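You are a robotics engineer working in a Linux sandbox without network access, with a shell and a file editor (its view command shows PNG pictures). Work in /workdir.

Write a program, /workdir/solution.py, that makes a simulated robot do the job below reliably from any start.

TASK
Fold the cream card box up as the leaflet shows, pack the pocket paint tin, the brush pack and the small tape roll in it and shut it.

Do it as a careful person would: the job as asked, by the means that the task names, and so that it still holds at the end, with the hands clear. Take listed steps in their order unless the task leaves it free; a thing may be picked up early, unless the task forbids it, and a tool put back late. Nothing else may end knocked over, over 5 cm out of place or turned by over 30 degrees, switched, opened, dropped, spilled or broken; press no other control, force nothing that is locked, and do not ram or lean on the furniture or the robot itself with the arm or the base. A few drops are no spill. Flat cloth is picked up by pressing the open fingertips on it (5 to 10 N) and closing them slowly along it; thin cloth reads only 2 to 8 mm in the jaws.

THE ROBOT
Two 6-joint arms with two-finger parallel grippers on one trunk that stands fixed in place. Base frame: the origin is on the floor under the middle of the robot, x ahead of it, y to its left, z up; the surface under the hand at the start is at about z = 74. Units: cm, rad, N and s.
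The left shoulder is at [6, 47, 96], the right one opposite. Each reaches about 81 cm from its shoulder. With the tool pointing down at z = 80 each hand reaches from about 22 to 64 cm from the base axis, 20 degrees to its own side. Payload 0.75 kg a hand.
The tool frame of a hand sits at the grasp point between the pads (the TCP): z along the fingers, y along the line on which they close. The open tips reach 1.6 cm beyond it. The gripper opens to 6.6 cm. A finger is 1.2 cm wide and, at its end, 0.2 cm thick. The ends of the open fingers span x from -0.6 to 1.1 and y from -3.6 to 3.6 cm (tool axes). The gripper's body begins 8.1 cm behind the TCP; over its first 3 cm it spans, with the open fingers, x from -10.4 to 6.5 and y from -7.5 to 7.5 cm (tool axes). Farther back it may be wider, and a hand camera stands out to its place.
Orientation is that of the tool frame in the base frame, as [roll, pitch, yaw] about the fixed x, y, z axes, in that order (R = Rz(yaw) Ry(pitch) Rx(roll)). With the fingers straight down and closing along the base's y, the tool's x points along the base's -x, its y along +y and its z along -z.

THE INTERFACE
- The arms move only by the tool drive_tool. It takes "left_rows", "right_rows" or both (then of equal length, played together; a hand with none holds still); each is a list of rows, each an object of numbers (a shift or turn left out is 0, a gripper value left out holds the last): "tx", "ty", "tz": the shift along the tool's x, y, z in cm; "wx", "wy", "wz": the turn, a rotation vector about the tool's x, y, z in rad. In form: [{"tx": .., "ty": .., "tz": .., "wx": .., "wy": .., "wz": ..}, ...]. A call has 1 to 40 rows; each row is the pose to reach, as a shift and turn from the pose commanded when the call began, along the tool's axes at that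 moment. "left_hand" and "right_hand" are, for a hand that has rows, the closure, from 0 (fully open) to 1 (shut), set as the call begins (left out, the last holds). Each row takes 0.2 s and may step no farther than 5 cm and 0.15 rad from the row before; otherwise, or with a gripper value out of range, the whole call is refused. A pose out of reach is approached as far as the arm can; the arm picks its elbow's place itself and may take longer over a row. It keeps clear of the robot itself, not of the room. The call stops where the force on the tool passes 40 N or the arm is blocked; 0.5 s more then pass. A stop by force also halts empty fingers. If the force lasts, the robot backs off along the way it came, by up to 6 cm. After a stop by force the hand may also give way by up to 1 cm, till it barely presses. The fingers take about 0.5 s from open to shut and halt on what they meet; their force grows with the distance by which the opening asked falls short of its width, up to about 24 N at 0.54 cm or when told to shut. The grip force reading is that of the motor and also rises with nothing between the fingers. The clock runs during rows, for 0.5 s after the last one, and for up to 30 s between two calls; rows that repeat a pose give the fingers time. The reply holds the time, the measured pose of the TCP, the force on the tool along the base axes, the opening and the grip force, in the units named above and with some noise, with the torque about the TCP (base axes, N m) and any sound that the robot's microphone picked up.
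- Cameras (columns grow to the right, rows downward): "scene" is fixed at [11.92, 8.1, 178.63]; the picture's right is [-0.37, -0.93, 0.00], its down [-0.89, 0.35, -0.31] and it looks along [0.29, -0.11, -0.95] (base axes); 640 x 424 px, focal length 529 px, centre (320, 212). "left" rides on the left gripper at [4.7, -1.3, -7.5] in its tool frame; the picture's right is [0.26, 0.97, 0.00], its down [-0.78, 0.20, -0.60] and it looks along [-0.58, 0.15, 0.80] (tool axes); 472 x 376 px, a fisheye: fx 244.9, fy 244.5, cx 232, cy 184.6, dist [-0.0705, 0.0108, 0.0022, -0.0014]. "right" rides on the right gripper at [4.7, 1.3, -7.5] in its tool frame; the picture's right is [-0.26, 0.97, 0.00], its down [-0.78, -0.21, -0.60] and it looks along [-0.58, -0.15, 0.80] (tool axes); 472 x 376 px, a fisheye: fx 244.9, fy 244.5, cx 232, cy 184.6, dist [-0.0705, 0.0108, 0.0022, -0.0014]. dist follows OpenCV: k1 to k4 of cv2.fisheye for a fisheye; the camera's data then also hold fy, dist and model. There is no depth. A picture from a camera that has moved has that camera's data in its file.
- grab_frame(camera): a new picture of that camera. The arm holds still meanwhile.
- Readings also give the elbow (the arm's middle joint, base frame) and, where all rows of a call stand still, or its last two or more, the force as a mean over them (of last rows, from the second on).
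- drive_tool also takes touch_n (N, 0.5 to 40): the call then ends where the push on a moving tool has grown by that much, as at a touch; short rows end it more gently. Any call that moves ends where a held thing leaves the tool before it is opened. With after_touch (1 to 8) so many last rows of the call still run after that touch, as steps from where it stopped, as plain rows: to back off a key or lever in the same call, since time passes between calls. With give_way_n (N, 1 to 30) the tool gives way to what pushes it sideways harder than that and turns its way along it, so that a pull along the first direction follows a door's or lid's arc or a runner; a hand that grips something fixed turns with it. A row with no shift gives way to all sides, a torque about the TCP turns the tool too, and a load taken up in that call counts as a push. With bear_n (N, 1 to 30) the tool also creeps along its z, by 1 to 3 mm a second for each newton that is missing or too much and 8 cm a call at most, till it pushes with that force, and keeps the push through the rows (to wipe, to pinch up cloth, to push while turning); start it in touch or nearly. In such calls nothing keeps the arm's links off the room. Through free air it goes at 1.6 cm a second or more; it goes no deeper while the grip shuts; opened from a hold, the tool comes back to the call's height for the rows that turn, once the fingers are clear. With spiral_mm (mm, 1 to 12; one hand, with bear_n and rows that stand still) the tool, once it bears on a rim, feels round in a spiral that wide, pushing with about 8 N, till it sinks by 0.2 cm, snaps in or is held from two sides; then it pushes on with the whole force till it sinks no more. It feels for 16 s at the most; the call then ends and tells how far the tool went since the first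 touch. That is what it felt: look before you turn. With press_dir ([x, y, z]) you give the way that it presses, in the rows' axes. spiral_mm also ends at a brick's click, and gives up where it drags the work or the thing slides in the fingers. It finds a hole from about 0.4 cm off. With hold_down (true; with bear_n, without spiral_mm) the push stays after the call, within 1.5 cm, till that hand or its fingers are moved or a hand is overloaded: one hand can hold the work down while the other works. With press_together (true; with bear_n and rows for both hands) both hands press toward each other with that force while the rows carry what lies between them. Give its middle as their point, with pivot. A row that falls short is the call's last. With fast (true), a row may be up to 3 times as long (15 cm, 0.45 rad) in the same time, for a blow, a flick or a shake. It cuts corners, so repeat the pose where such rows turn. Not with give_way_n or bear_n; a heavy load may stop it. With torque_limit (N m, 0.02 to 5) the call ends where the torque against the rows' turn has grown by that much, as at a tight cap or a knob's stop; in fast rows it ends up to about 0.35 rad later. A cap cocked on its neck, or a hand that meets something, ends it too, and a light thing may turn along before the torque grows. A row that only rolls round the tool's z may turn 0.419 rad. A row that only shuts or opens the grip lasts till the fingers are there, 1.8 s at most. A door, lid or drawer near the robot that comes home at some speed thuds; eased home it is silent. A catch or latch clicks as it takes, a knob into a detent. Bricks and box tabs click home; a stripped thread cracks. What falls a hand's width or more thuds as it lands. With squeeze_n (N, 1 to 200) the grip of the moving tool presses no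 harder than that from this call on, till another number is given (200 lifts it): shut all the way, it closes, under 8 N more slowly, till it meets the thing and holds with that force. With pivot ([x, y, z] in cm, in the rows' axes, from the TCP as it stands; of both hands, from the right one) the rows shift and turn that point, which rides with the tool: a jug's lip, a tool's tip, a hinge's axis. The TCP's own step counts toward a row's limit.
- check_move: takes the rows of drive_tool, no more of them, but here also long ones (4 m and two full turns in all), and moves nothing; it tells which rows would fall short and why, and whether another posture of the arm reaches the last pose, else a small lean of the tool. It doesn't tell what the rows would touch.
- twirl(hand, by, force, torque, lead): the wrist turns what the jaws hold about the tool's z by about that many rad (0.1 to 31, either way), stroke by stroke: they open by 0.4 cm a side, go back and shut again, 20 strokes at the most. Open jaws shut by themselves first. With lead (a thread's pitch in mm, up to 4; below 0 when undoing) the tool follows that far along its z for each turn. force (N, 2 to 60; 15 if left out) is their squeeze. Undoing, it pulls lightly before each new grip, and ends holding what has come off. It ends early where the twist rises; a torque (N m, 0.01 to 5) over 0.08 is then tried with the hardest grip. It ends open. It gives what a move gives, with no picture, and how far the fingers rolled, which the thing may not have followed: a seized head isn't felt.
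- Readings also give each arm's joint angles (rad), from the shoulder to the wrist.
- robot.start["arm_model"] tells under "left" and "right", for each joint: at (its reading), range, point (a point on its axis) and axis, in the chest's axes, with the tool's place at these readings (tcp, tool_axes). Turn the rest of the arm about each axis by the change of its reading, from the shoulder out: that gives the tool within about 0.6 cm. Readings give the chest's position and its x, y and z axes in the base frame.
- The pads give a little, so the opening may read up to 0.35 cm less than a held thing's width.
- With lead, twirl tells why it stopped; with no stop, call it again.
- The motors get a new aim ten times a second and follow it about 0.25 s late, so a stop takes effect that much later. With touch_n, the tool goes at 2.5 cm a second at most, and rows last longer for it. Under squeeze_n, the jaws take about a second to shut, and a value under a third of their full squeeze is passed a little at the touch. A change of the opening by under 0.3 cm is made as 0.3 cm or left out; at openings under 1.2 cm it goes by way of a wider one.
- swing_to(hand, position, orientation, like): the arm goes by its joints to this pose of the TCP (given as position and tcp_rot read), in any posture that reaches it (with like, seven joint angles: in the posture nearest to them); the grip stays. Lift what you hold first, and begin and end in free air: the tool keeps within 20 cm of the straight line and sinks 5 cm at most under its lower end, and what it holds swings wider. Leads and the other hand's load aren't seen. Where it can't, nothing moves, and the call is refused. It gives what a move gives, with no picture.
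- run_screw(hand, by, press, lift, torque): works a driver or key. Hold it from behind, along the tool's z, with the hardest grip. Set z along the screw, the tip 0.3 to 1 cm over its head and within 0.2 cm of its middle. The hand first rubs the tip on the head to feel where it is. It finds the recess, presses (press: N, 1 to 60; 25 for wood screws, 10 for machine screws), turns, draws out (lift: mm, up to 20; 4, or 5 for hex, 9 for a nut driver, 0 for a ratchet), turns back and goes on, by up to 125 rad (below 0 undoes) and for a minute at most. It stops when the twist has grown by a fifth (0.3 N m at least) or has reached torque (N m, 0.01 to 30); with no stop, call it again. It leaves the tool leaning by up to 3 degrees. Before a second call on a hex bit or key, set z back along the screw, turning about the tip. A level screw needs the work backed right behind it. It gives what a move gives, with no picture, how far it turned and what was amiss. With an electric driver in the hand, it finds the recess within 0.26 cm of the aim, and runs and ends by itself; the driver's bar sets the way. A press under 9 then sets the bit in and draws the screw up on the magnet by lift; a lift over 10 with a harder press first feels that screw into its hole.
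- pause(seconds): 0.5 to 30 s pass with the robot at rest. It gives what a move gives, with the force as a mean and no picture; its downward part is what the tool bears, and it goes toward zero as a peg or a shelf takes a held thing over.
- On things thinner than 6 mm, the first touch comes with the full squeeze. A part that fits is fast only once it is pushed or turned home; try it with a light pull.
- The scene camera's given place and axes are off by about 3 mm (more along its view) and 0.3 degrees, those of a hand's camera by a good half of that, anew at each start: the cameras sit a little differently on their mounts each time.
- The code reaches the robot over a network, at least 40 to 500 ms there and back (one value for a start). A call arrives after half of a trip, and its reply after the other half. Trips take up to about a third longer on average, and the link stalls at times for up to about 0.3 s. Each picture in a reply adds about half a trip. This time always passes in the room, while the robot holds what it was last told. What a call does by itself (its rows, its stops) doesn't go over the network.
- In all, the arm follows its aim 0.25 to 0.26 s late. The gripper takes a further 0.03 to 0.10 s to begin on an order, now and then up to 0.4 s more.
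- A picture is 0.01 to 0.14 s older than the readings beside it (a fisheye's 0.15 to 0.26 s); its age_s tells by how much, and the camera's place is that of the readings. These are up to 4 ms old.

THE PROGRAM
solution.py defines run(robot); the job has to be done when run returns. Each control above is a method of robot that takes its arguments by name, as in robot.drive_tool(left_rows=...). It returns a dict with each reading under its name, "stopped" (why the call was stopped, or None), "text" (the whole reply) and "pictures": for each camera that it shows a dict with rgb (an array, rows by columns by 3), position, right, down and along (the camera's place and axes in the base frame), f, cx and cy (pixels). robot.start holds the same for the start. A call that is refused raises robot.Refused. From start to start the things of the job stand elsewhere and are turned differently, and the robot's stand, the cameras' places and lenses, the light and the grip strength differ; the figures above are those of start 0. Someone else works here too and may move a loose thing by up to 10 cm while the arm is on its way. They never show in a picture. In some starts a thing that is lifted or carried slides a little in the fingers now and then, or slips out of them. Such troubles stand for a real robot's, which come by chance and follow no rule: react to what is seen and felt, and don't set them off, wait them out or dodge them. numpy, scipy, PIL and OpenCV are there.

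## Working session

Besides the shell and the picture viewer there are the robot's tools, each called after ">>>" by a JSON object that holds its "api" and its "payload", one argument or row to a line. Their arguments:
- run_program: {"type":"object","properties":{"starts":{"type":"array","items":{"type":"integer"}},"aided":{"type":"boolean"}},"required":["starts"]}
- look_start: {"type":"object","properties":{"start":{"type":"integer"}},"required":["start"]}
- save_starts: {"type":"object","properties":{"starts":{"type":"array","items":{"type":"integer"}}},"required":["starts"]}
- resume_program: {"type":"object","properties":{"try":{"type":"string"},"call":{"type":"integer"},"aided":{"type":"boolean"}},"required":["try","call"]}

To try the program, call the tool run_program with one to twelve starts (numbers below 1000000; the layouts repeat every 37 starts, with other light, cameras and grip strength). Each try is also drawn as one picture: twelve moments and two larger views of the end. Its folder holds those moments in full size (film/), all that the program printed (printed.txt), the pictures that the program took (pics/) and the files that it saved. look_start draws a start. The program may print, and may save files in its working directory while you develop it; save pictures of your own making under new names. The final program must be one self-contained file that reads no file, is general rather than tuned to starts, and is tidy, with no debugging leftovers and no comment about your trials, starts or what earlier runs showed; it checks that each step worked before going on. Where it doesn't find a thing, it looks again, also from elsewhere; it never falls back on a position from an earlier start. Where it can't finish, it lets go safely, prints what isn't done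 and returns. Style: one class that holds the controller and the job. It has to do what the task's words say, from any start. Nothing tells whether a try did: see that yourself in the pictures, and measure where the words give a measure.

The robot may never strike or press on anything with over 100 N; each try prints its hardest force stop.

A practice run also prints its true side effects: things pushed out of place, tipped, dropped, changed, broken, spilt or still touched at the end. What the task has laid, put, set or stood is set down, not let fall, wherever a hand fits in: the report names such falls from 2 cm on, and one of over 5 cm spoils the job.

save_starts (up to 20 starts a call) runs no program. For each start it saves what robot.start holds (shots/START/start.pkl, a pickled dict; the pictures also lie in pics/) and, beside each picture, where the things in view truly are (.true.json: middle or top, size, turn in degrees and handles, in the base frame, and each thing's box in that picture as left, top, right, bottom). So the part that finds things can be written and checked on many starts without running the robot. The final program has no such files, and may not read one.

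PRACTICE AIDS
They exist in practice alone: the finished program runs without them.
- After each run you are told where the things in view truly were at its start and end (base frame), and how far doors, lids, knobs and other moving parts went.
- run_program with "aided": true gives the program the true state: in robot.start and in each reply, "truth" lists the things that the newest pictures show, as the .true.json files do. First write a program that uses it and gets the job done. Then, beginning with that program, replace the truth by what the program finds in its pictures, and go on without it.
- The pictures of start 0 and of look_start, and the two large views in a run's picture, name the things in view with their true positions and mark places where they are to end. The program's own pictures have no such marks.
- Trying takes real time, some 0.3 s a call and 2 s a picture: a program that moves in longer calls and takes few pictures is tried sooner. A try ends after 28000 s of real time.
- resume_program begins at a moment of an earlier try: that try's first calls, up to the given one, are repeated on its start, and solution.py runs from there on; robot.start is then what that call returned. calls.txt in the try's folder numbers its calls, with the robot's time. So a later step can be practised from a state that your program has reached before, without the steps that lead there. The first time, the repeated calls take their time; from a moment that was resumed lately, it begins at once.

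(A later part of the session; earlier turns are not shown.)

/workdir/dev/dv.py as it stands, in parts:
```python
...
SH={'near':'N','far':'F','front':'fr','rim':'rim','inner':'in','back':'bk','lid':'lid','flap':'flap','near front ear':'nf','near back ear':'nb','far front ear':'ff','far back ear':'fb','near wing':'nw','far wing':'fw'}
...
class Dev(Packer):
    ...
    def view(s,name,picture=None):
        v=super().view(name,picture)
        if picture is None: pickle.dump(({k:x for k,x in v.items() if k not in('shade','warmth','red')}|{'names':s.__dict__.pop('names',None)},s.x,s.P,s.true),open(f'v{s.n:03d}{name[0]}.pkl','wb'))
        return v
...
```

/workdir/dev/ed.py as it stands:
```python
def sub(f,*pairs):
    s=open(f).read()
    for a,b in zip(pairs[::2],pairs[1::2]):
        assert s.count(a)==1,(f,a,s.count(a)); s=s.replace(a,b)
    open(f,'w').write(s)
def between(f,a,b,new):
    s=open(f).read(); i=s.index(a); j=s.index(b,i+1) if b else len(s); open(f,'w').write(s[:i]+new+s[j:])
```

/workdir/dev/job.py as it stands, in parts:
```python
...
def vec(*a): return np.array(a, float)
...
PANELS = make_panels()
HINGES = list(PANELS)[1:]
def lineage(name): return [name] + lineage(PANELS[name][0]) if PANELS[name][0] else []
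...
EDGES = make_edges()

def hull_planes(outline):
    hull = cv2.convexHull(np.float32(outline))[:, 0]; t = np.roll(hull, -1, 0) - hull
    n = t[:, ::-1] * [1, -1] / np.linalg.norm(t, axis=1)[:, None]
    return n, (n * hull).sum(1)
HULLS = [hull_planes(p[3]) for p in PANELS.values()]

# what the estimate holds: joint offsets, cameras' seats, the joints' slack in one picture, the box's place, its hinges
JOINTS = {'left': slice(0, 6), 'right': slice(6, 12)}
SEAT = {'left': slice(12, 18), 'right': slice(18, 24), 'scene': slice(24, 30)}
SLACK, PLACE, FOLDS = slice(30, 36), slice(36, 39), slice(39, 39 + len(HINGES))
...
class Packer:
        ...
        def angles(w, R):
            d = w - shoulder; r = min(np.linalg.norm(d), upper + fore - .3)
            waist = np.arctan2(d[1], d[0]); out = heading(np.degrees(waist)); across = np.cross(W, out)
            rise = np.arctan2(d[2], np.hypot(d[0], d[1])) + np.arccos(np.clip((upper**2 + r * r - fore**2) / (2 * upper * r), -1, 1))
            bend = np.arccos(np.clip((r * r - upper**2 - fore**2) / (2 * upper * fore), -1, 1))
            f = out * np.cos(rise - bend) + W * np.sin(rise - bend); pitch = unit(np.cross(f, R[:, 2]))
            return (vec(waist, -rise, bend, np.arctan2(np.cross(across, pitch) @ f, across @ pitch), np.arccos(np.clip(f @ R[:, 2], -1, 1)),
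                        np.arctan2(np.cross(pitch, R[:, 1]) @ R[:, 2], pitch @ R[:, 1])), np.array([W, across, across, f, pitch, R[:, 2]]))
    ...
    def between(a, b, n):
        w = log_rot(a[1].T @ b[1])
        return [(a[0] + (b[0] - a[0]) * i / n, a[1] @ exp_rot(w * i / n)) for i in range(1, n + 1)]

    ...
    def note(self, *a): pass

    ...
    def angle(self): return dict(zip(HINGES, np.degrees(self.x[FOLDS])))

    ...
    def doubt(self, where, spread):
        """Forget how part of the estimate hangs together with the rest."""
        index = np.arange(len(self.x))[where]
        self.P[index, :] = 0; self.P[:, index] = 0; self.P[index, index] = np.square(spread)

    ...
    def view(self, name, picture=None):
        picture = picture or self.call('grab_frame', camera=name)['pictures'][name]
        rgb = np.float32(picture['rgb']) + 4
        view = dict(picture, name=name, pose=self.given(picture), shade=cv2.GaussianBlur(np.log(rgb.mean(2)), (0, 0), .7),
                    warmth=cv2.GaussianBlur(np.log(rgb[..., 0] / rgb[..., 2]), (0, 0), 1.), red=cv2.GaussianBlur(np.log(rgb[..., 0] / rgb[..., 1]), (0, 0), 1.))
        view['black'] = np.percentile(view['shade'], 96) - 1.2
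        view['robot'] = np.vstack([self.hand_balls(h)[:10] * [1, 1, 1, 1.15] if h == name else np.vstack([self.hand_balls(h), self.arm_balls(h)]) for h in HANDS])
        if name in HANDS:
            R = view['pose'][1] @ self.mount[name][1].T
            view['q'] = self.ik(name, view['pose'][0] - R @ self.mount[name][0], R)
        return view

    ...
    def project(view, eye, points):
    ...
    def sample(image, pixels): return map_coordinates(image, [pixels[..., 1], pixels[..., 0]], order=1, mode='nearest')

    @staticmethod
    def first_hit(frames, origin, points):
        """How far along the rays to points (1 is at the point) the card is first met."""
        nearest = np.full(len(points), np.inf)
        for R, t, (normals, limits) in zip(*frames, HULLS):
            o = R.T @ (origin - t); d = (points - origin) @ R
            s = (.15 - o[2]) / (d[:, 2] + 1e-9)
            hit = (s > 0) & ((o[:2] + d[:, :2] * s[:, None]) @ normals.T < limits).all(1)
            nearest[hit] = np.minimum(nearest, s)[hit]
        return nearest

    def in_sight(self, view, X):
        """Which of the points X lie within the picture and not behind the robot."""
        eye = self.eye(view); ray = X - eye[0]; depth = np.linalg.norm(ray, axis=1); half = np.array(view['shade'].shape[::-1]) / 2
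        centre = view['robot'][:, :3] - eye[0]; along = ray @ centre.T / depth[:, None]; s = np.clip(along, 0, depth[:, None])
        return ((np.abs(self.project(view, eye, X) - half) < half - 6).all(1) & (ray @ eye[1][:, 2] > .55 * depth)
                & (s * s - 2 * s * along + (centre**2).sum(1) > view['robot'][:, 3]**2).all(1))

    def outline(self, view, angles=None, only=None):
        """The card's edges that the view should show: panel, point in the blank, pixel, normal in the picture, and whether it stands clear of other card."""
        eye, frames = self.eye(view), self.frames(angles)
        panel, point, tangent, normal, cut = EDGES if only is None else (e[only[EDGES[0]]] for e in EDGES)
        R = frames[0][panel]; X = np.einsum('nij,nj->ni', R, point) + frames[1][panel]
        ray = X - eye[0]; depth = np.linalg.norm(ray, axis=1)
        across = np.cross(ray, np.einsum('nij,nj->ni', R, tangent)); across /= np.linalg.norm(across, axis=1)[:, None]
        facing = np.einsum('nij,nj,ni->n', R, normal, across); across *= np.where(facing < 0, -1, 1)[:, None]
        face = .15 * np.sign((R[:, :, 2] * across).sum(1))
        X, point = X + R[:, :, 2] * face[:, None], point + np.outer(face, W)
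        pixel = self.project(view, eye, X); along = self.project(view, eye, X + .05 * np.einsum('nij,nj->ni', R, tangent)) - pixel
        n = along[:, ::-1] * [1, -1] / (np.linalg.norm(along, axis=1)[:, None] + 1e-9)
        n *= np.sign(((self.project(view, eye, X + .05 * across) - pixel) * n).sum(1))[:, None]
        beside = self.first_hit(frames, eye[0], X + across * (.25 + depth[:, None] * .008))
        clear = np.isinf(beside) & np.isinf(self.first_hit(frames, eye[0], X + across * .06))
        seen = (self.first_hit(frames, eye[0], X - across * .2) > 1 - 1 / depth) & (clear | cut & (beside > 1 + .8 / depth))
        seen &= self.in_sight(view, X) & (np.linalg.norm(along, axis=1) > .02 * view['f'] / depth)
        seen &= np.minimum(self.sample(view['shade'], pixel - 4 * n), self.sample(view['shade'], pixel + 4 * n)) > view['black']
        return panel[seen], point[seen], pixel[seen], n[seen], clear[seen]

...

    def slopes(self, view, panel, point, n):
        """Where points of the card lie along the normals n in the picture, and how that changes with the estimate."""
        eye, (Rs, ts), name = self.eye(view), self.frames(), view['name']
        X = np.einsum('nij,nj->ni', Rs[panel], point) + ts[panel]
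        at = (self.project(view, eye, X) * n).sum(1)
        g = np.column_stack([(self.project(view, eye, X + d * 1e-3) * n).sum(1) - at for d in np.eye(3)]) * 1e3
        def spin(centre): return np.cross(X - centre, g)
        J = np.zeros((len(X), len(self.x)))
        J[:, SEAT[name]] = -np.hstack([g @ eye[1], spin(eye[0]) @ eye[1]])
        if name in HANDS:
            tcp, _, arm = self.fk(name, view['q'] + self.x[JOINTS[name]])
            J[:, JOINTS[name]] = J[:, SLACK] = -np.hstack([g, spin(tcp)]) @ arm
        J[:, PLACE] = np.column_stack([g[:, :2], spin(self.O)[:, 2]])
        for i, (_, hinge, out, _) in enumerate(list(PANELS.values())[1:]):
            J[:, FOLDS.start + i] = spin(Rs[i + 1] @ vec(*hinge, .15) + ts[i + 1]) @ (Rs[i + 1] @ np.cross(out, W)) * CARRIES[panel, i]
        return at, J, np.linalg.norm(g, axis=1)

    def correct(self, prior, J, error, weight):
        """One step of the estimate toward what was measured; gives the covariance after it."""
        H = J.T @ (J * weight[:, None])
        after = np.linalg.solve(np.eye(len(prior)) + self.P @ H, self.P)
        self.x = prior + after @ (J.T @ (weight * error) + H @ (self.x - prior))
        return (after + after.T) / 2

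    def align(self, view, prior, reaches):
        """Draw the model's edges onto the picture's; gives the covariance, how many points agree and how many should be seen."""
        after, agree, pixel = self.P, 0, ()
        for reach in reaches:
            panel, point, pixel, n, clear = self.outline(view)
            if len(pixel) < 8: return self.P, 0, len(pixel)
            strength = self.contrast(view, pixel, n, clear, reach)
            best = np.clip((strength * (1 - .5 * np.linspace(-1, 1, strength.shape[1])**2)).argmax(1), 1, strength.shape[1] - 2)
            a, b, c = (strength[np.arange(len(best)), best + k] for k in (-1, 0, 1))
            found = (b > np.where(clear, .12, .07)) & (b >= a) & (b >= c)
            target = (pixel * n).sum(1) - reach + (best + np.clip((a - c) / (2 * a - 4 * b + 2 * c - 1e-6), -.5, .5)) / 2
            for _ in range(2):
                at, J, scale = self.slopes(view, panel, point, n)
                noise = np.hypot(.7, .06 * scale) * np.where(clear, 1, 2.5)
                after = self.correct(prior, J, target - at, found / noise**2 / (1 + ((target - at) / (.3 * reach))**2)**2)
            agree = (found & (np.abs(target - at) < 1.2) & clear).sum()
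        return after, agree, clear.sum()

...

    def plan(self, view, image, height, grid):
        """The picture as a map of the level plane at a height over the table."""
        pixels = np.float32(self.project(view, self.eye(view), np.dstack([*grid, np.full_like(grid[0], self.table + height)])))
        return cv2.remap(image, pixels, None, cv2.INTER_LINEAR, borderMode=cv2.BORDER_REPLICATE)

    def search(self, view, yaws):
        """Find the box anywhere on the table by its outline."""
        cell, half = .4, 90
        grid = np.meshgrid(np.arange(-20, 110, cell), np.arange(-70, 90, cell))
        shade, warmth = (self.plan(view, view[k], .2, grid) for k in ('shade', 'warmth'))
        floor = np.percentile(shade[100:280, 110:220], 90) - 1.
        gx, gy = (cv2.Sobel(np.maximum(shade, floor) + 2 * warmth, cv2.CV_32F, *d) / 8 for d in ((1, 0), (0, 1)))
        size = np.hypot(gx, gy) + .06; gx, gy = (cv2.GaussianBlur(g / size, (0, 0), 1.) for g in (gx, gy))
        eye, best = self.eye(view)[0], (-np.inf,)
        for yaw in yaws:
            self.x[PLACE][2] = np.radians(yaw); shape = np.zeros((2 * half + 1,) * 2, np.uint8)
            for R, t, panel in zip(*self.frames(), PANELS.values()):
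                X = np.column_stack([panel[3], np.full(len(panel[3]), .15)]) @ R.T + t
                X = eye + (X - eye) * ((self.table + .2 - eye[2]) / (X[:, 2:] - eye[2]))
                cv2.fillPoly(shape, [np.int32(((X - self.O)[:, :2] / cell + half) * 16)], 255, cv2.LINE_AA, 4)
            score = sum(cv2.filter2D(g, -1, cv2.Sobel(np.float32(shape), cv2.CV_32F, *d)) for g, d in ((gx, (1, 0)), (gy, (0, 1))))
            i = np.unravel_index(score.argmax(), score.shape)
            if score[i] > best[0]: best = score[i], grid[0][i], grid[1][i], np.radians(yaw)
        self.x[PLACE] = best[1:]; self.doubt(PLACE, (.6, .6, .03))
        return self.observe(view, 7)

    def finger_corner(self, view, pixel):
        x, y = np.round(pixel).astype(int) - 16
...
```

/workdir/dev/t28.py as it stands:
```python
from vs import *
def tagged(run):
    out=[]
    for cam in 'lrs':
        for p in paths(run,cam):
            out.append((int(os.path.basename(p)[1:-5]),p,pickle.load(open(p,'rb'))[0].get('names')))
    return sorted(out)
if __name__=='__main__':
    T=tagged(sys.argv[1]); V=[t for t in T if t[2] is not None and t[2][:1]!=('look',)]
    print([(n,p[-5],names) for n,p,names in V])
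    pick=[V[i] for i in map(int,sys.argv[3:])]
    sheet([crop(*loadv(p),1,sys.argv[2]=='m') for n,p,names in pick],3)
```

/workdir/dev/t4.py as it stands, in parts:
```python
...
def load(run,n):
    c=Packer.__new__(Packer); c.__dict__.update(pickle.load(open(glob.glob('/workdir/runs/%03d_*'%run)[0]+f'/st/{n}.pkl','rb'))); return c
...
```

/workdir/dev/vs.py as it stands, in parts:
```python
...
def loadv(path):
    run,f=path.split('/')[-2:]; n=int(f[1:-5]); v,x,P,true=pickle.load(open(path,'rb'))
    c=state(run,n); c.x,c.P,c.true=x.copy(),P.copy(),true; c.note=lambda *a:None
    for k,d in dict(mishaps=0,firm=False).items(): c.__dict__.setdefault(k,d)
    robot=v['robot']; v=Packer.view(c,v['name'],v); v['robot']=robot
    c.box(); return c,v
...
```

View /workdir/dev/a.png

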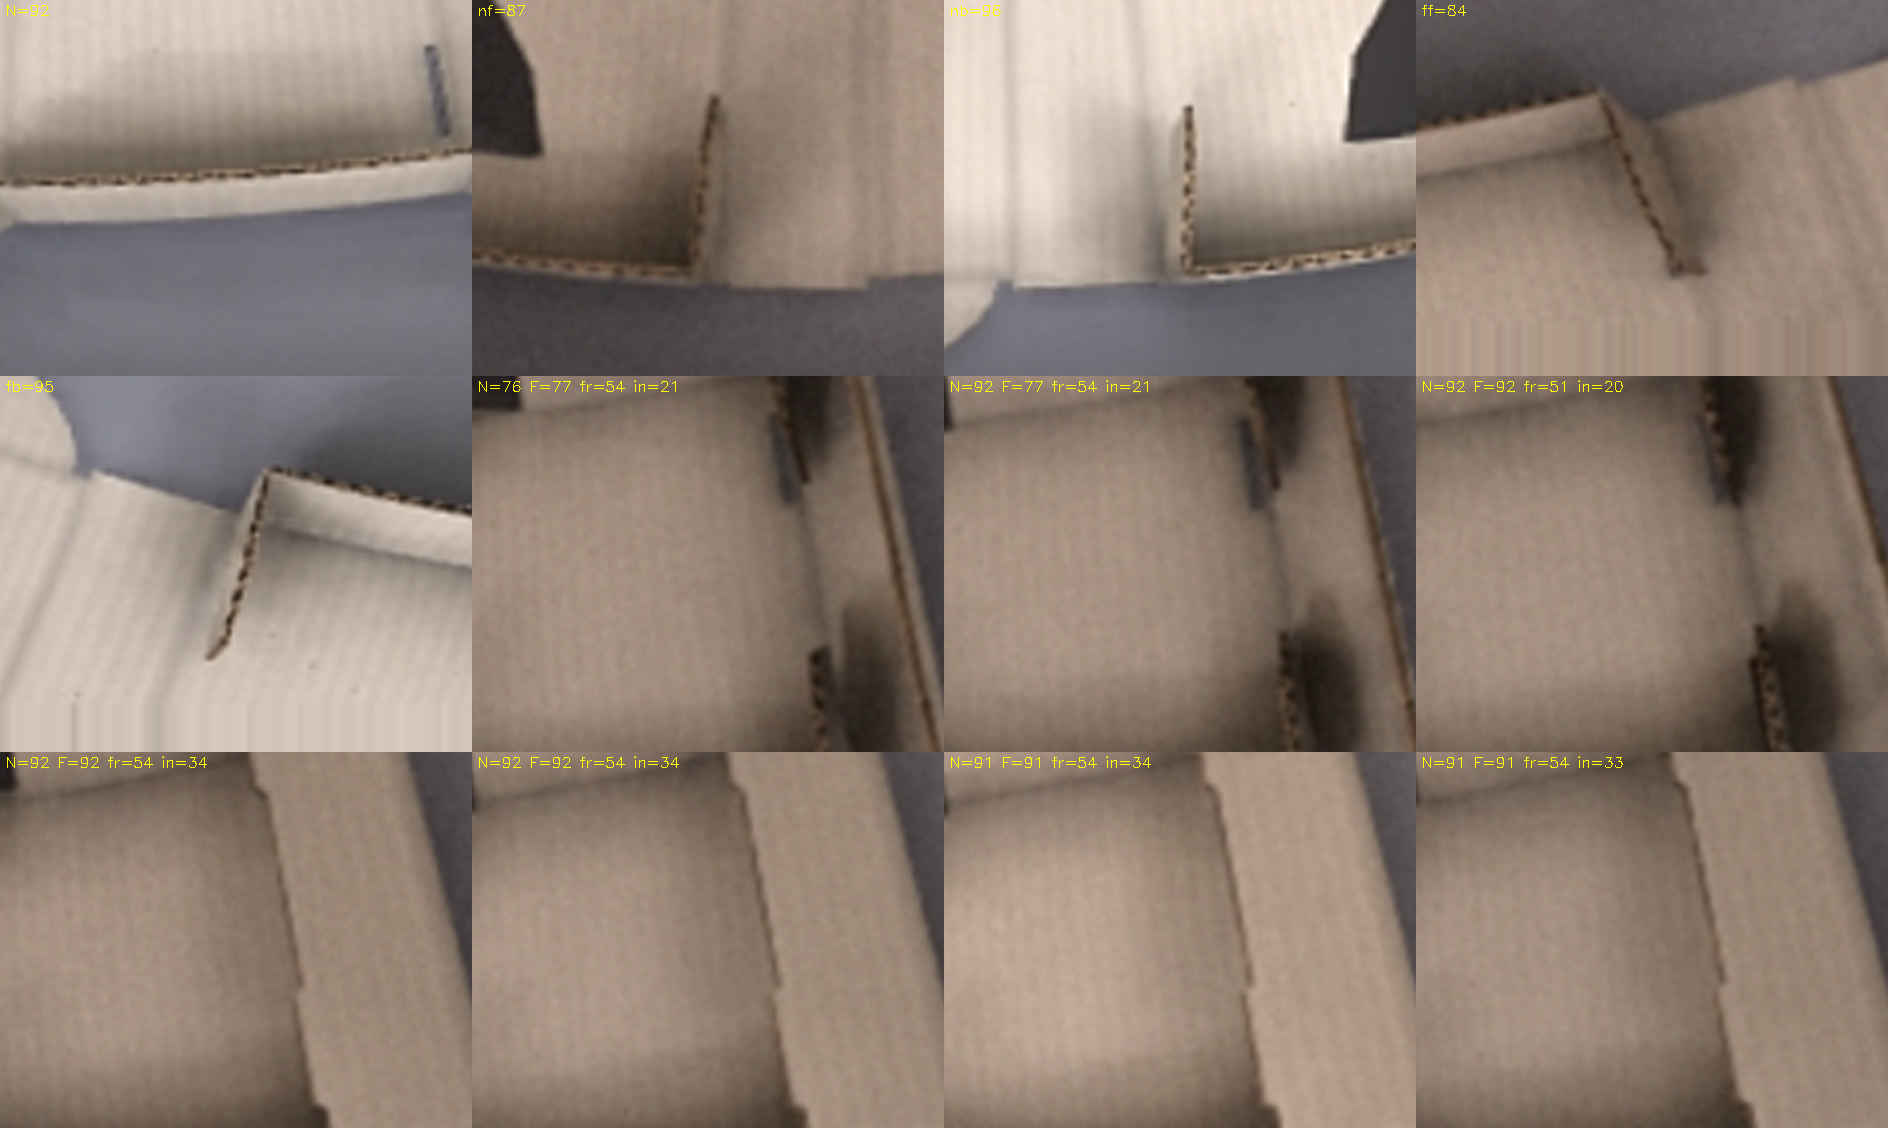

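```bash
cd /workdir/dev; cp p3.py p3_old.py; cat > e5.py <<'E'
from ed import sub, between
between('p1.py','def hull_planes','# what the estimate','''def hull_planes(outline):
    """Rows (nu, nv, -limit) of the half planes that bound a panel."""
    hull = cv2.convexHull(np.float32(outline))[:, 0]; t = np.roll(hull, -1, 0) - hull
    n = t[:, ::-1] * [1, -1] / np.linalg.norm(t, axis=1)[:, None]
    return np.resize(np.column_stack([n, -(n * hull).sum(1)]), (10, 3))
HULLS = np.array([hull_planes(p[3]) for p in PANELS.values()])

''')
between('p3.py','    def first_hit','    def in_sight','''    def first_hit(frames, origin, points):
        """How far along the rays to points (1 is at the point) the card is first met."""
        o, d = (origin - frames[1])[:, None] @ frames[0], (points - origin) @ frames[0]
        s = (.15 - o[..., 2]) / (d[..., 2] + 1e-9)
        hit = o + d * s[..., None]; hit[..., 2] = 1
        return np.where((s > 0) & (HULLS @ hit.transpose(0, 2, 1) < 0).all(1), s, np.inf).min(0)

''')
between('p3.py','    def outline(','    def slopes','''    def outline(self, view, panels=slice(None), angles=None):
        """The edges of panels that the view should show: panel, point in the blank, pixel, normal in the picture, and the width in pixels of
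        the brown cut face (0 for an edge that shows as the card's border against the table)."""
        eye, frames = self.eye(view), self.frames(angles)
        panel, point, tangent, normal, cut = (e[np.isin(EDGES[0], np.arange(len(PANELS))[panels])] for e in EDGES)
        R = frames[0][panel]; X, tangent, normal = (np.einsum('nij,nj->ni', R, a) for a in (point, tangent, normal))
        X += frames[1][panel]; ray = X - eye[0]; depth = np.linalg.norm(ray, axis=1)
        across = np.cross(ray, tangent); across /= np.linalg.norm(across, axis=1)[:, None]
        across *= np.where((normal * across).sum(1) < 0, -1, 1)[:, None]
        rise = (R[:, :, 2] * across).sum(1); border = X + R[:, :, 2] * .15 * np.sign(rise)[:, None]
        probes = border + across * (.25 + depth[:, None] * .008), border + across * .06, border - across * .2, X + normal * .1
        beside, near, within, on = self.first_hit(frames, eye[0], np.vstack(probes)).reshape(4, -1)
        clear = np.isinf(beside) & np.isinf(near)
        width = .3 * np.abs(rise) * view['f'] / depth * (cut & ((normal * ray).sum(1) < 0) & (beside > 1 + .8 / depth))
        lined = width > np.where(clear, 1.4, .7)
        X, point = np.where(lined[:, None], X, border), point + np.outer(.15 * np.sign(rise) * ~lined, W)
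        pixel, along, beyond = self.project(view, eye, np.stack([X, X + .05 * tangent, X + .05 * across]))
        along -= pixel; length = np.linalg.norm(along, axis=1)
        n = along[:, ::-1] * [1, -1] / (length[:, None] + 1e-9); n *= np.sign(((beyond - pixel) * n).sum(1))[:, None]
        seen = np.where(lined, on > 1 - .6 / depth, clear & (within > 1 - 1 / depth)) & self.in_sight(view, X) & (length > .02 * view['f'] / depth)
        seen &= np.maximum(*(self.sample(view['gloom'], pixel + d * n) for d in (-4, 4))) < .5
        return panel[seen], point[seen], pixel[seen], n[seen], (width * lined)[seen]

    def contrast(self, view, pixel, n, width, reach):
        """How plainly an edge shows (1 and more: plainly) at half-pixel steps along the normals."""
        at = pixel[:, None] + np.arange(-reach - 3, reach + 3.1, .5)[None, :, None] * n[:, None]
        strength, lined = np.zeros((len(at), at.shape[1] - 12)), width > 0
        shade, warmth = (self.sample(view[k], at[~lined]) for k in ('shade', 'warmth'))
        step, tint = shade[:, 4:-8] - shade[:, 8:-4], warmth[:, 4:-8] - warmth[:, 8:-4]
        lighter, warmer = shade[:, :-12] - shade[:, 12:], warmth[:, :-12] - warmth[:, 12:]
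        strength[~lined] = np.hypot(step, 2 * tint) * ((warmer > .08) | (warmer > -.03) & (lighter > .2)) * (lighter < 1.05) / .12
        at, n, width = at[lined, 6:-6], n[lined, None], width[lined, None, None]
        def brown(d): return sum(self.sample(view['brown'], at + d * n + t * n[..., ::-1] * [1, -1]) for t in (-1.5, 0, 1.5)) / 3
        middle = (brown(width * .22) + brown(width * -.22)) / 2
        a, b = (middle - brown(s * (width / 2 + 2.2)) for s in (1, -1))
        strength[lined] = (np.minimum(a, b) + .15 * np.abs(a - b) * (np.minimum(a, b) > 0)) / (.05 + .045 * np.minimum(width[..., 0], 3))
        return strength

    def merit(self, view, panels=slice(None), angles=None):
        """The number of edge points that the picture bears out, less the number that it denies."""
        _, _, pixel, n, width = self.outline(view, panels, angles)
        return (np.clip((self.contrast(view, pixel, n, width, 1.5) * (1 - .4 * np.linspace(-1, 1, 7)**2)).max(1, initial=0), 0, 2) - 1).sum()

''')
between('p3.py','    def align(','    def plan(','''    def align(self, view, prior, reaches, panels):
        """Draw the model's edges onto the picture's; gives the covariance, and for the points that should be seen their panels and whether they agree."""
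        for reach in reaches:
            panel, point, pixel, n, width = self.outline(view, panels)
            if len(pixel) < 8: return self.P, panel, panel < 0
            strength = self.contrast(view, pixel, n, width, reach)
            best = np.clip((strength * (1 - .5 * np.linspace(-1, 1, strength.shape[1])**2)).argmax(1), 1, strength.shape[1] - 2)
            a, b, c = (strength[np.arange(len(best)), best + k] for k in (-1, 0, 1))
            found = (b > 1) & (b >= a) & (b >= c)
            target = (pixel * n).sum(1) - reach + (best + np.clip((a - c) / (2 * a - 4 * b + 2 * c - 1e-6), -.5, .5)) / 2
            for _ in range(2):
                at, J, scale = self.slopes(view, panel, point, n)
                after = self.correct(prior, J, target - at, found / np.hypot(.7, .06 * scale)**2 / (1 + ((target - at) / (.3 * reach))**2)**2)
        return after, panel, found & (np.abs(target - at) < np.maximum(1.3, .11 * scale))

    def observe(self, view, tries=1, panels=slice(None), least=20):
        """Update the estimate from a picture; false, and no change, if the picture does not bear the model out."""
        self.doubt(SLACK, vec(1.5, 2, 2.5, 4, 5, 4) * 1e-3)
        prior, results = self.x.copy(), []
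        panel, point, _, n, _ = self.outline(view, panels)
        if len(panel) < 8: return False
        J = self.slopes(view, panel, point, n)[1]
        spread = np.sqrt(np.percentile(((J @ self.P) * J).sum(1), 80))
        reaches = [r for r in (26, 18, 12, 8, 5) if r < 3.5 * spread + 2] + [3, 3]
        sizes, modes = np.linalg.eigh(self.P @ J.T @ J @ self.P)
        kicks = [self.P @ J.T @ J @ m for m in modes.T[::-1][:3]]
        kicks = [k * 1.2 * spread / np.sqrt(np.mean((J @ k)**2) + 1e-12) * s for k in kicks for s in (1, -1)]
        for kick in ([0] + kicks)[:tries]:
            self.x = prior + kick
            after, panel, agree = self.align(view, prior, reaches, panels)
            results.append(((agree - .3).sum(), self.x, after, panel, agree))
            if (agree - .85).sum() > 0 and agree.sum() > 40: break
        _, x, after, panel, agree = max(results, key=lambda r: r[0])
        good = agree.sum() > max(.55 * len(agree), least)
        self.note('see', view['name'], agree.sum(), len(agree), len(results), 'spread %.1f' % spread, '' if good else 'REJECTED')
        self.x, self.P = (x, after) if good else (prior, self.P)
        view['slack'], view['agreed'] = self.x[SLACK].copy(), np.bincount(panel, agree, len(PANELS))
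        self.x[SLACK] = 0
        return good

    def trials(self, name):
        """The angles at which a panel, and those that bend with it, may have been left."""
        def rolled(front, roll):
            rim = np.interp(roll, (0, 50, 90, 118, 180), (0, 4, 14, 38, 88))
            return dict(front=front, rim=rim, inner=roll - rim)
        if name == 'inner': return [rolled(self.angle['front'], roll) for roll in range(0, 130, 3)]
        if name == 'front':
            return ([rolled(0, roll) for roll in range(0, 80, 4)] + [rolled(front, roll) for front in (15, 28, 36, 42, 46, 49, 52, 55, 59) for roll in range(20, 130, 5)]
                    + [rolled(front, 180) for front in (86, 88, 90)])
        if name == 'back':
            return ([dict(back=back, lid=0) for back in range(0, 60, 3)] + [dict(back=back, lid=lid) for back in range(20, 66, 3) for lid in range(8, 70, 4)]
                    + [dict(back=back, lid=total - back, flap=90) for back in (85, 88) for total in (168, 172, 176, 180)])
        return [{name: a} for a in np.arange(-50 * name.endswith(' ear'), 121, 2.5)]

    def bend(self, **angles):
        for name, a in angles.items(): self.x[FOLDS.start + HINGES.index(name)] = np.radians(a)

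    def read_hinge(self, view, name):
        """Set a hinge to the angle that the picture bears out best."""
        own = np.array([n == name or name in lineage(n) and not n.endswith(' ear') for n in PANELS])
        self.x[SLACK], angle, peaks = view['slack'], self.angle, []
        for trial in sorted(self.trials(name), key=lambda t: -self.merit(view, own, angle | t)):
            if len(peaks) < 3 and all(max(abs(trial[n] - p.get(n, 90)) for n in trial) > 6 for p in peaks): peaks.append(trial)
        self.bend(**max(peaks, key=lambda t: self.merit(view, angles=angle | t)))
        self.x[SLACK] = 0

    def take_in(self, view, names, spread, lost=False):
        """Read from a picture where the box lies and how far the named panels are bent; false, and no change, if it does not show that."""
        before, ears = self.x.copy(), [n for n in HINGES if n.endswith(' ear') and PANELS[n][0] in names and self.angle[n] < 20]
        known = np.array([not set(names) & set(lineage(n)) for n in PANELS])
        self.doubt(PLACE, spread); self.doubt(FOLDS, .015 * (np.abs(self.x[FOLDS]) > .1))
        if self.search(view, np.degrees(self.x[PLACE][2]) + np.arange(-36, 37, 3), known) if lost else self.observe(view, 7, known, 12):
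            for name in [*names, *ears]: self.read_hinge(view, name)
            self.doubt(PLACE, (.12, .12, .008))
            self.doubt(FOLDS, [.04 if set(names) & set(lineage(n)) else .025 * (abs(a) > 5) for n, a in self.angle.items()])
            if self.observe(view, 1, least=15) and all(view['agreed'][[name in lineage(n) for n in PANELS]].sum() > 4 for name in names): return True
        self.x = before
        return False

''')
sub('p3.py',"        view['black'] = np.percentile(view['shade'], 96) - 1.2\n",
"        view['brown'] = cv2.GaussianBlur(2 * np.log(rgb[..., 0] / rgb[..., 2]) - np.log(rgb.mean(2)), (0, 0), .7)\n        view['gloom'] = np.float32((view['shade'] < np.percentile(view['shade'], 96) - 1.2) & (view['warmth'] < np.median(view['warmth']) + .15))\n",
"    def search(self, view, yaws):","    def search(self, view, yaws, panels=slice(None)):",
"        return self.observe(view, 7)\n\n    def finger","        return self.observe(view, 7, panels)\n\n    def finger")
sub('dv.py',"('shade','warmth','red')","('shade','warmth','red','brown','gloom')")
E
python3 e5.py; ./mk; cat > vz.py <<'E'
from job import *
def overlay(c,v,k=1,angles=None):
    im=cv2.resize(np.ascontiguousarray(v['rgb'][:,:,::-1]),None,fx=k,fy=k,interpolation=cv2.INTER_CUBIC)
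    c.x[SLACK]=v.get('slack',0); panel,pt,px,n,w=c.outline(v,angles=angles); c.x[SLACK]=0
    if len(px):
        s=c.contrast(v,px,n,w,1).max(1)
        for p,cl,x in zip(px,w==0,s):
            cv2.circle(im,tuple(np.round((p+.5)*k-.5).astype(int)),1,((0,200,0) if x>1 else (0,0,255)) if cl else ((255,128,0) if x>1 else (255,0,255)),-1)
    return im if v['name']=='scene' else im[::-1,::-1].copy()
def sheet(ims,n,path='/workdir/dev/a.png'):
    H=max(i.shape[0] for i in ims); Wd=max(i.shape[1] for i in ims)
    ims=[cv2.copyMakeBorder(i,0,H-i.shape[0],0,Wd-i.shape[1],0) for i in ims]
    while len(ims)%n: ims.append(ims[0]*0)
    cv2.imwrite(path,np.vstack([np.hstack(ims[i:i+n]) for i in range(0,len(ims),n)]))
E
cat > t30.py <<'E'
"""replay surveys: prior = truth at the last survey of this run (pose: truth+noise)"""
from t28 import *
import time
def freeze(c): c.doubt(slice(0,30),0)
def run_one(run,kind='survey',verbose=True):
    rng=np.random.default_rng(1); prev=None; out=[]
    for n,p,names in tagged(run):
        if names is None: continue
        look=names[:1]==('look',)
        if look!=(kind=='look'): continue
        c,v=loadv(p); true=c.x.copy(); freeze(c); names=[k for k in names if k!='look']
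        if 'front' in names: names=[k for k in names if k!='inner']
        x0=pickle.load(open(p,'rb'))[1]
        for i,h in enumerate(HINGES):
            if set(names)&set(lineage(h)): c.x[FOLDS.start+i]=x0[FOLDS.start+i]
        sp=(.35,.35,.02) if look else (.9,.9,.05)
        c.x[PLACE]+=rng.normal(size=3)*sp
        notes=[]; c.note=lambda *a:notes.append(f'{a[2]}/{a[3]}'); t=time.time()
        ok=c.take_in(v,names,sp); d=c.x-true
        err={SH[h]:f'{np.degrees(true[FOLDS.start+i]):.0f}{np.degrees(d[FOLDS.start+i]):+.0f}' for i,h in enumerate(HINGES) if abs(np.degrees(d[FOLDS.start+i]))>3.5 or h in names}
        line=f"{run[4:]} {n}{p[-5]} {'' if ok else 'NO '}{np.round(d[PLACE]*[1,1,57.3],2)} {' '.join(notes)} {' '.join(k+'='+e for k,e in err.items())} {time.time()-t:.1f}s"
        out.append((ok,d,line,c,v,names))
        if verbose: print(line)
    return out
if __name__=='__main__':
    for run in sys.argv[2:]: run_one(run,sys.argv[1])
E
python3 t30.py survey 050_start1 050_start2
```

```text
start1 111l [-0.16  0.1  -0.05] 169/188 169/187  0.2s
start1 138l [-0.19  0.27 -0.63] 162/181 162/181  0.2s
start1 154l [-0.19 -0.   -0.36] 171/187 172/187  0.2s
start1 201l [-0.17 -0.23 -0.01] 67/73 144/163 F=93-2 0.8s
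start1 218r [-0.09  0.01 -0.44] 141/151 137/150  0.2s
start1 262l [-0.15  0.07 -0.07] 166/180 298/329 N=92+1 0.8s
start1 277l [ 0.06 -0.04  0.21] 219/262 247/292 N=92+7 0.8s
start1 297r [-0.13 -0.17  0.41] 190/217 188/229 nf=87-0 0.4s
start1 317l [-0.09 -0.03 -0.1 ] 220/249 234/258 nb=96-1 0.5s
start1 337r [-0.07 -0.15  0.45] 93/109 103/129 ff=84-0 0.4s
start1 357l [ 0.07 -0.34  0.26] 127/135 137/147 fb=95-2 0.4s
start1 372l [-0.08  0.04 -0.32] 212/235 211/235  0.2s
start1 412r [-0.18 -0.13 -0.08] 46/52 180/230 fr=54+2 rim=18-16 in=21+14 N=76+18 F=77-2 1.4s
start1 433r [-0.05  0.04  0.  ] 44/50 165/251 fr=54-1 rim=18-16 in=21+19 N=92+5 F=77-1 1.4s
start1 451r [-0.13 -0.26 -0.46] 57/63 190/233 fr=51-4 rim=18-15 in=20+25 N=92+5 F=92-1 ff=89-4 1.7s
start1 485r [-0.13 -0.26 -0.31] 48/54 206/250 fr=54+4 rim=57-35 in=34+42 N=92+5 F=92-1 1.5s
start1 527r [0.12 0.05 0.18] 58/64 198/280 fr=54+0 rim=57-28 in=34+44 N=92+0 F=92+2 1.5s
start1 569r [0.07 0.06 0.3 ] 51/63 206/278 fr=54+0 rim=57-28 in=34+44 N=91+0 F=91+3 1.8s
start1 606r [-0.09 -0.26  0.37] 50/54 213/265 fr=54+4 rim=57-33 in=33+43 N=91+5 F=91-1 1.5s
start1 643r [-0.11 -0.23 -0.37] 57/62 234/279 fr=54+4 rim=57-35 in=32+42 N=91+4 F=91-1 1.4s
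start1 680r [-0.21 -0.13 -0.15] 46/53 199/250 fr=54+1 rim=57-22 in=32+46 N=91+5 F=91-1 1.4s
start1 717r [-0.22 -0.22  0.14] 56/64 219/260 fr=54+2 rim=57-28 in=33+45 N=91+5 F=91-1 1.7s
start2 97l [0.04 0.26 0.13] 142/167 143/166  0.2s
start2 124l [-0.02  0.57 -0.35] 184/206 181/206  0.2s
start2 140l [0.03 0.24 0.24] 162/179 163/179  0.2s
start2 155l [-0.09  0.25  0.2 ] 163/181 167/181  0.2s
start2 170l [-0.05  0.31 -0.42] 163/191 161/192  0.2s
start2 203l [0.04 0.14 0.41] 59/68 116/132 F=0-1 fb=0+4 0.7s
start2 252l [0.07 0.01 0.26] 58/69 139/157 F=94-2 1.2s
start2 267l [ 0.04  0.38 -0.04] 164/191 169/191  0.2s
start2 313l [-0.1   0.41 -0.21] 158/178 288/329 N=95+2 0.7s
start2 328l [ 0.01  0.34 -0.  ] 253/281 260/283 N=95+4 0.2s
start2 348r [ 0.03 -0.43  0.24] 167/212 167/223 nf=89+1 1.0s
start2 368l [0.4  0.2  0.43] 163/219 176/235 N=77+4 nb=96-1 1.1s
start2 384l [ 0.05  0.38 -0.07] 186/237 182/237  0.9s
start2 399l [0.01 0.51 0.19] 182/214 178/213  0.2s
start2 402l [-0.03  0.34  0.3 ] 102/119 118/139 ff=-37+1 0.4s
start2 423l [0.06 0.22 0.08] 116/122 127/133 ff=86+1 0.4s
start2 444l [ 0.24  0.24 -0.13] 120/139 137/156 fb=96-1 0.5s
start2 460l [ 0.01  0.24 -0.17] 200/235 199/235  0.2s
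start2 500r NO [ 0.79 -0.96  2.62] 42/44 155/210 fr=51-50 in=42-23 N=79-1 F=79-3 1.4s
start2 521r [ 0.03 -0.48 -0.13] 39/45 200/273 fr=51+3 N=92+6 F=79-2 1.9s
start2 539r [ 0.08 -0.38  0.37] 51/59 173/239 fr=46-4 rim=6+41 in=42+39 N=92+5 F=92-1 1.5s
start2 581r [ 0.02 -0.42  0.39] 49/57 182/247 fr=52-1 rim=13+24 N=92+5 F=92-1 1.2s
start2 614r [ 0.07 -0.27  0.57] 53/57 178/242 fr=52-0 rim=18+18 N=92+5 F=92-1 1.3s
start2 646r [ 0.09 -0.38  0.52] 52/57 185/233 fr=52+1 rim=23+11 N=92+5 F=92-1 1.3s
start2 678r [ 0.1  -0.37  0.5 ] 53/57 182/245 fr=52+2 rim=23+5 N=92+5 F=92-1 1.3s
start2 730r [ 0.13 -0.18  0.59] 44/58 215/279 fr=52+2 rim=38-5 N=92+5 F=89-1 1.5s
start2 781r [ 0.02 -0.43 -0.08] 49/57 204/261 fr=52+4 rim=38-5 N=92+6 F=92-1 1.2s
start2 832r [-0.02 -0.57  0.22] 50/56 209/257 fr=52+4 rim=38-6 N=92+6 F=92-2 1.1s
```

```bash
cd /workdir/dev; ls; wc -l p1* p2* p3* p4* p5* p6* dv.py; cat mk; cat p1*
```

```text
__pycache__
a.png
cam.py
ctl.py
dv.py
e1.py
e2.py
e3.py
e4.py
e5.py
ed.py
fake.py
ident.py
ident2.py
ident3.py
job.py
job_v1.py
job_v2.py
kin.py
lg
lib.py
lq
ls_
m0.png
m1.png
m2.png
mk
mont.py
p1.py
p2.py
p3.py
p3_old.py
p4.py
p5.py
p6.py
show.py
t1.py
t10.py
t11.py
t12.py
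t13.py
t14.py
t15.py
t16.py
t17.py
t18.py
t19.py
t2.py
t20.py
t21.py
t22.py
t23.py
t24.py
t25.py
t26.py
t27.py
t28.py
t29.py
t3.py
t30.py
t4.py
t5.py
t6.py
t7.py
t8.py
t9.py
tab.py
vs.py
vz.py
z.py
    90 p1.py
   308 p2.py
   362 p3.py
   313 p3_old.py
   234 p4.py
   331 p5.py
   117 p6.py
    82 dv.py
  1837 total
#!/bin/bash
cd /workdir/dev; cat p1.py p2.py p3.py p4.py p5.py p6.py > job.py; python3 -c "import job"
import itertools
from contextlib import suppress
import numpy as np, cv2
from scipy.ndimage import map_coordinates
from scipy.optimize import least_squares
from scipy.spatial.transform import Rotation

HANDS = ('left', 'right')
def vec(*a): return np.array(a, float)
U, V, W = np.eye(3)
def unit(a): return a / (np.linalg.norm(a) + 1e-12)
def turn(axis, deg):
    x, y, z = axis; k = np.array([[0, -z, y], [z, 0, -x], [-y, x, 0]]); t = np.radians(deg)
    return np.eye(3) + np.sin(t) * k + (1 - np.cos(t)) * k @ k
def log_rot(R): return Rotation.from_matrix(R).as_rotvec()
def exp_rot(w): return Rotation.from_rotvec(w).as_matrix()
def upright(y): return np.column_stack([np.cross(y, -W), y, -W])
def lean(toward, deg): return turn(np.cross(W, toward), deg)
def heading(deg): return turn(W, deg) @ U
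def sind(a): return np.sin(np.radians(a))
def cosd(a): return np.cos(np.radians(a))

TIP = vec(.25, 0, 1.6)
CORNERS = np.array([[.93, -3.37, 1.5], [.93, 3.37, 1.5]])
PLAY = vec(2.2, 20.5, 7, 3.5, 5, 5) * 1e-3
STIFFNESS = vec(150, 200, 218, 45, 48, 20)
# in tool axes: balls (x, y, z, radius) that fill a finger and the body, and points up a finger's edges from its tip
FINGER = np.array([[.3, .3, .8, .55], [.3, .7, -.6, .9], [.4, 1.2, -2.4, 1.4], [.5, 1.7, -4.8, 2.0], [.5, 2.1, -7.6, 2.3]])
RIDGES = np.array([[x * (.6 + .13 * d), y * (.2 + .4 * d), -d] for x in (1, -1) for y in (0, 1) for d in np.arange(0, 5, .2)])
BODY = np.array([[x, y, -10.5, 2.3] for x in (-1.2, 1.2) for y in (-5.4, -1.8, 1.8, 5.4)] + [[5, 1, -8, 1.7], [5, -1, -8, 1.7], [-4.5, 0, -12.5, 2.4],
                [-8, 0, -11.3, 3.1], [0, 0, -15, 3.6], [0, 0, -20, 4.]])

def mirrored(half): return half + [(-u, v) for u, v in half[::-1]]
def make_panels():
    """name: (parent, point on the hinge, outward direction, outline), all in the flat blank"""
    p = {'base': (None, None, None, mirrored([(8.65, -8.15), (8.65, 8.15)])),
         'front': ('base', (0, -8.15), -V, mirrored([(8.75, -13.06), (8.75, -8.15)])),
         'rim': ('front', (0, -13.06), -V, mirrored([(8.4, -13.76), (8.4, -13.06)])),
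         'inner': ('rim', (0, -13.76), -V, mirrored([(3, -18.4), (3.2, -18.7), (6.2, -18.7), (6.4, -18.4), (8.15, -18.4), (8.3, -13.76)])),
         'back': ('base', (0, 8.15), V, mirrored([(8.75, 8.15), (8.75, 13.06)])),
         'lid': ('back', (0, 13.06), V, mirrored([(8.3, 13.06), (8.3, 28.4)])),
         'flap': ('lid', (0, 28.4), V, mirrored([(7.8, 28.4), (6.65, 32.58)]))}
    for name, s in (('near', -1), ('far', 1)):
        def side(points): return [(s * u, v) for u, v in points][::s]
        p[name] = ('base', (s * 8.65, 0), s * U, side([(8.65, -7.82), (13.6, -7.82), (13.6, 7.82), (8.65, 7.82)]))
        p[name + ' front ear'] = (name, (s * 11, -7.82), -V, side([(8.9, -13.8), (12.4, -13.8), (13.45, -11.8), (13.45, -7.82), (8.9, -7.82)]))
        p[name + ' back ear'] = (name, (s * 11, 7.82), V, side([(8.9, 7.82), (13.45, 7.82), (13.45, 11.5), (12.4, 13.5), (8.9, 13.5)]))
        p[name + ' wing'] = ('lid', (s * 8.2, 21), s * U, side([(8.3, 13.85), (9.3, 14.2), (10.3, 15.05), (11.3, 16.4), (12.33, 18.35), (12.33, 26.3), (8.3, 27.8)]))
    return p
PANELS = make_panels()
HINGES = list(PANELS)[1:]
def lineage(name): return [name] + lineage(PANELS[name][0]) if PANELS[name][0] else []
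CARRIES = np.array([[n in lineage(m) for n in HINGES] for m in PANELS])

def make_edges():
    """Points along the panels' outlines: panel number, point, tangent, outward normal, and whether the card is cut there."""
    rows = []
    for i, name in enumerate(PANELS):
        outline = np.array(PANELS[name][3]); others = [np.float32(PANELS[n][3]) for n in PANELS if n != name]
        for a, b in zip(outline, np.roll(outline, -1, 0)):
            t = unit(b - a); n = t[::-1] * [1, -1]
            if cv2.pointPolygonTest(np.float32(outline), tuple((a + b) / 2 + n * .05), False) > 0: n = -n
            for s in np.arange(.4, np.linalg.norm(b - a) - .3, .5):
                p = a + t * s
                rows.append([i, *p, .15, *t, 0, *n, 0, all(cv2.pointPolygonTest(o, tuple(p + n * .02), False) < 0 for o in others)])
    rows = np.array(rows)
    return rows[:, 0].astype(int), rows[:, 1:4], rows[:, 4:7], rows[:, 7:10], rows[:, 10] > 0
EDGES = make_edges()

def hull_planes(outline):
    """Rows (nu, nv, -limit) of the half planes that bound a panel."""
    hull = cv2.convexHull(np.float32(outline))[:, 0]; t = np.roll(hull, -1, 0) - hull
    n = t[:, ::-1] * [1, -1] / np.linalg.norm(t, axis=1)[:, None]
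    return np.resize(np.column_stack([n, -(n * hull).sum(1)]), (10, 3))
HULLS = np.array([hull_planes(p[3]) for p in PANELS.values()])

# what the estimate holds: joint offsets, cameras' seats, the joints' slack in one picture, the box's place, its hinges
JOINTS = {'left': slice(0, 6), 'right': slice(6, 12)}
SEAT = {'left': slice(12, 18), 'right': slice(18, 24), 'scene': slice(24, 30)}
SLACK, PLACE, FOLDS = slice(30, 36), slice(36, 39), slice(39, 39 + len(HINGES))

# the things to pack: size, and the place in the box (u, v, turn) with the spot where each is lowered
SIZES = {'brush pack': vec(10.5, 3.4, 1.6), 'paint tin': vec(9, 4.6, 1.7), 'tape roll': vec(5.1, 5.1, 1.8)}
BERTHS = {'brush pack': (0, 5, 0), 'paint tin': (-3.1, -1.8, 90), 'tape roll': (3.4, -1.6, 0)}
def footprint(name, pose):
    """The outline on the table of a thing at pose (x, y, turn in degrees)."""
    a = np.arange(0, 360, 15)
    shape = np.column_stack([cosd(a), sind(a)] if name == 'tape roll' else [(1, -1, -1, 1), (1, 1, -1, -1)])
    return shape * SIZES[name][:2] / 2 @ turn(W, pose[2])[:2, :2].T + pose[:2]
```

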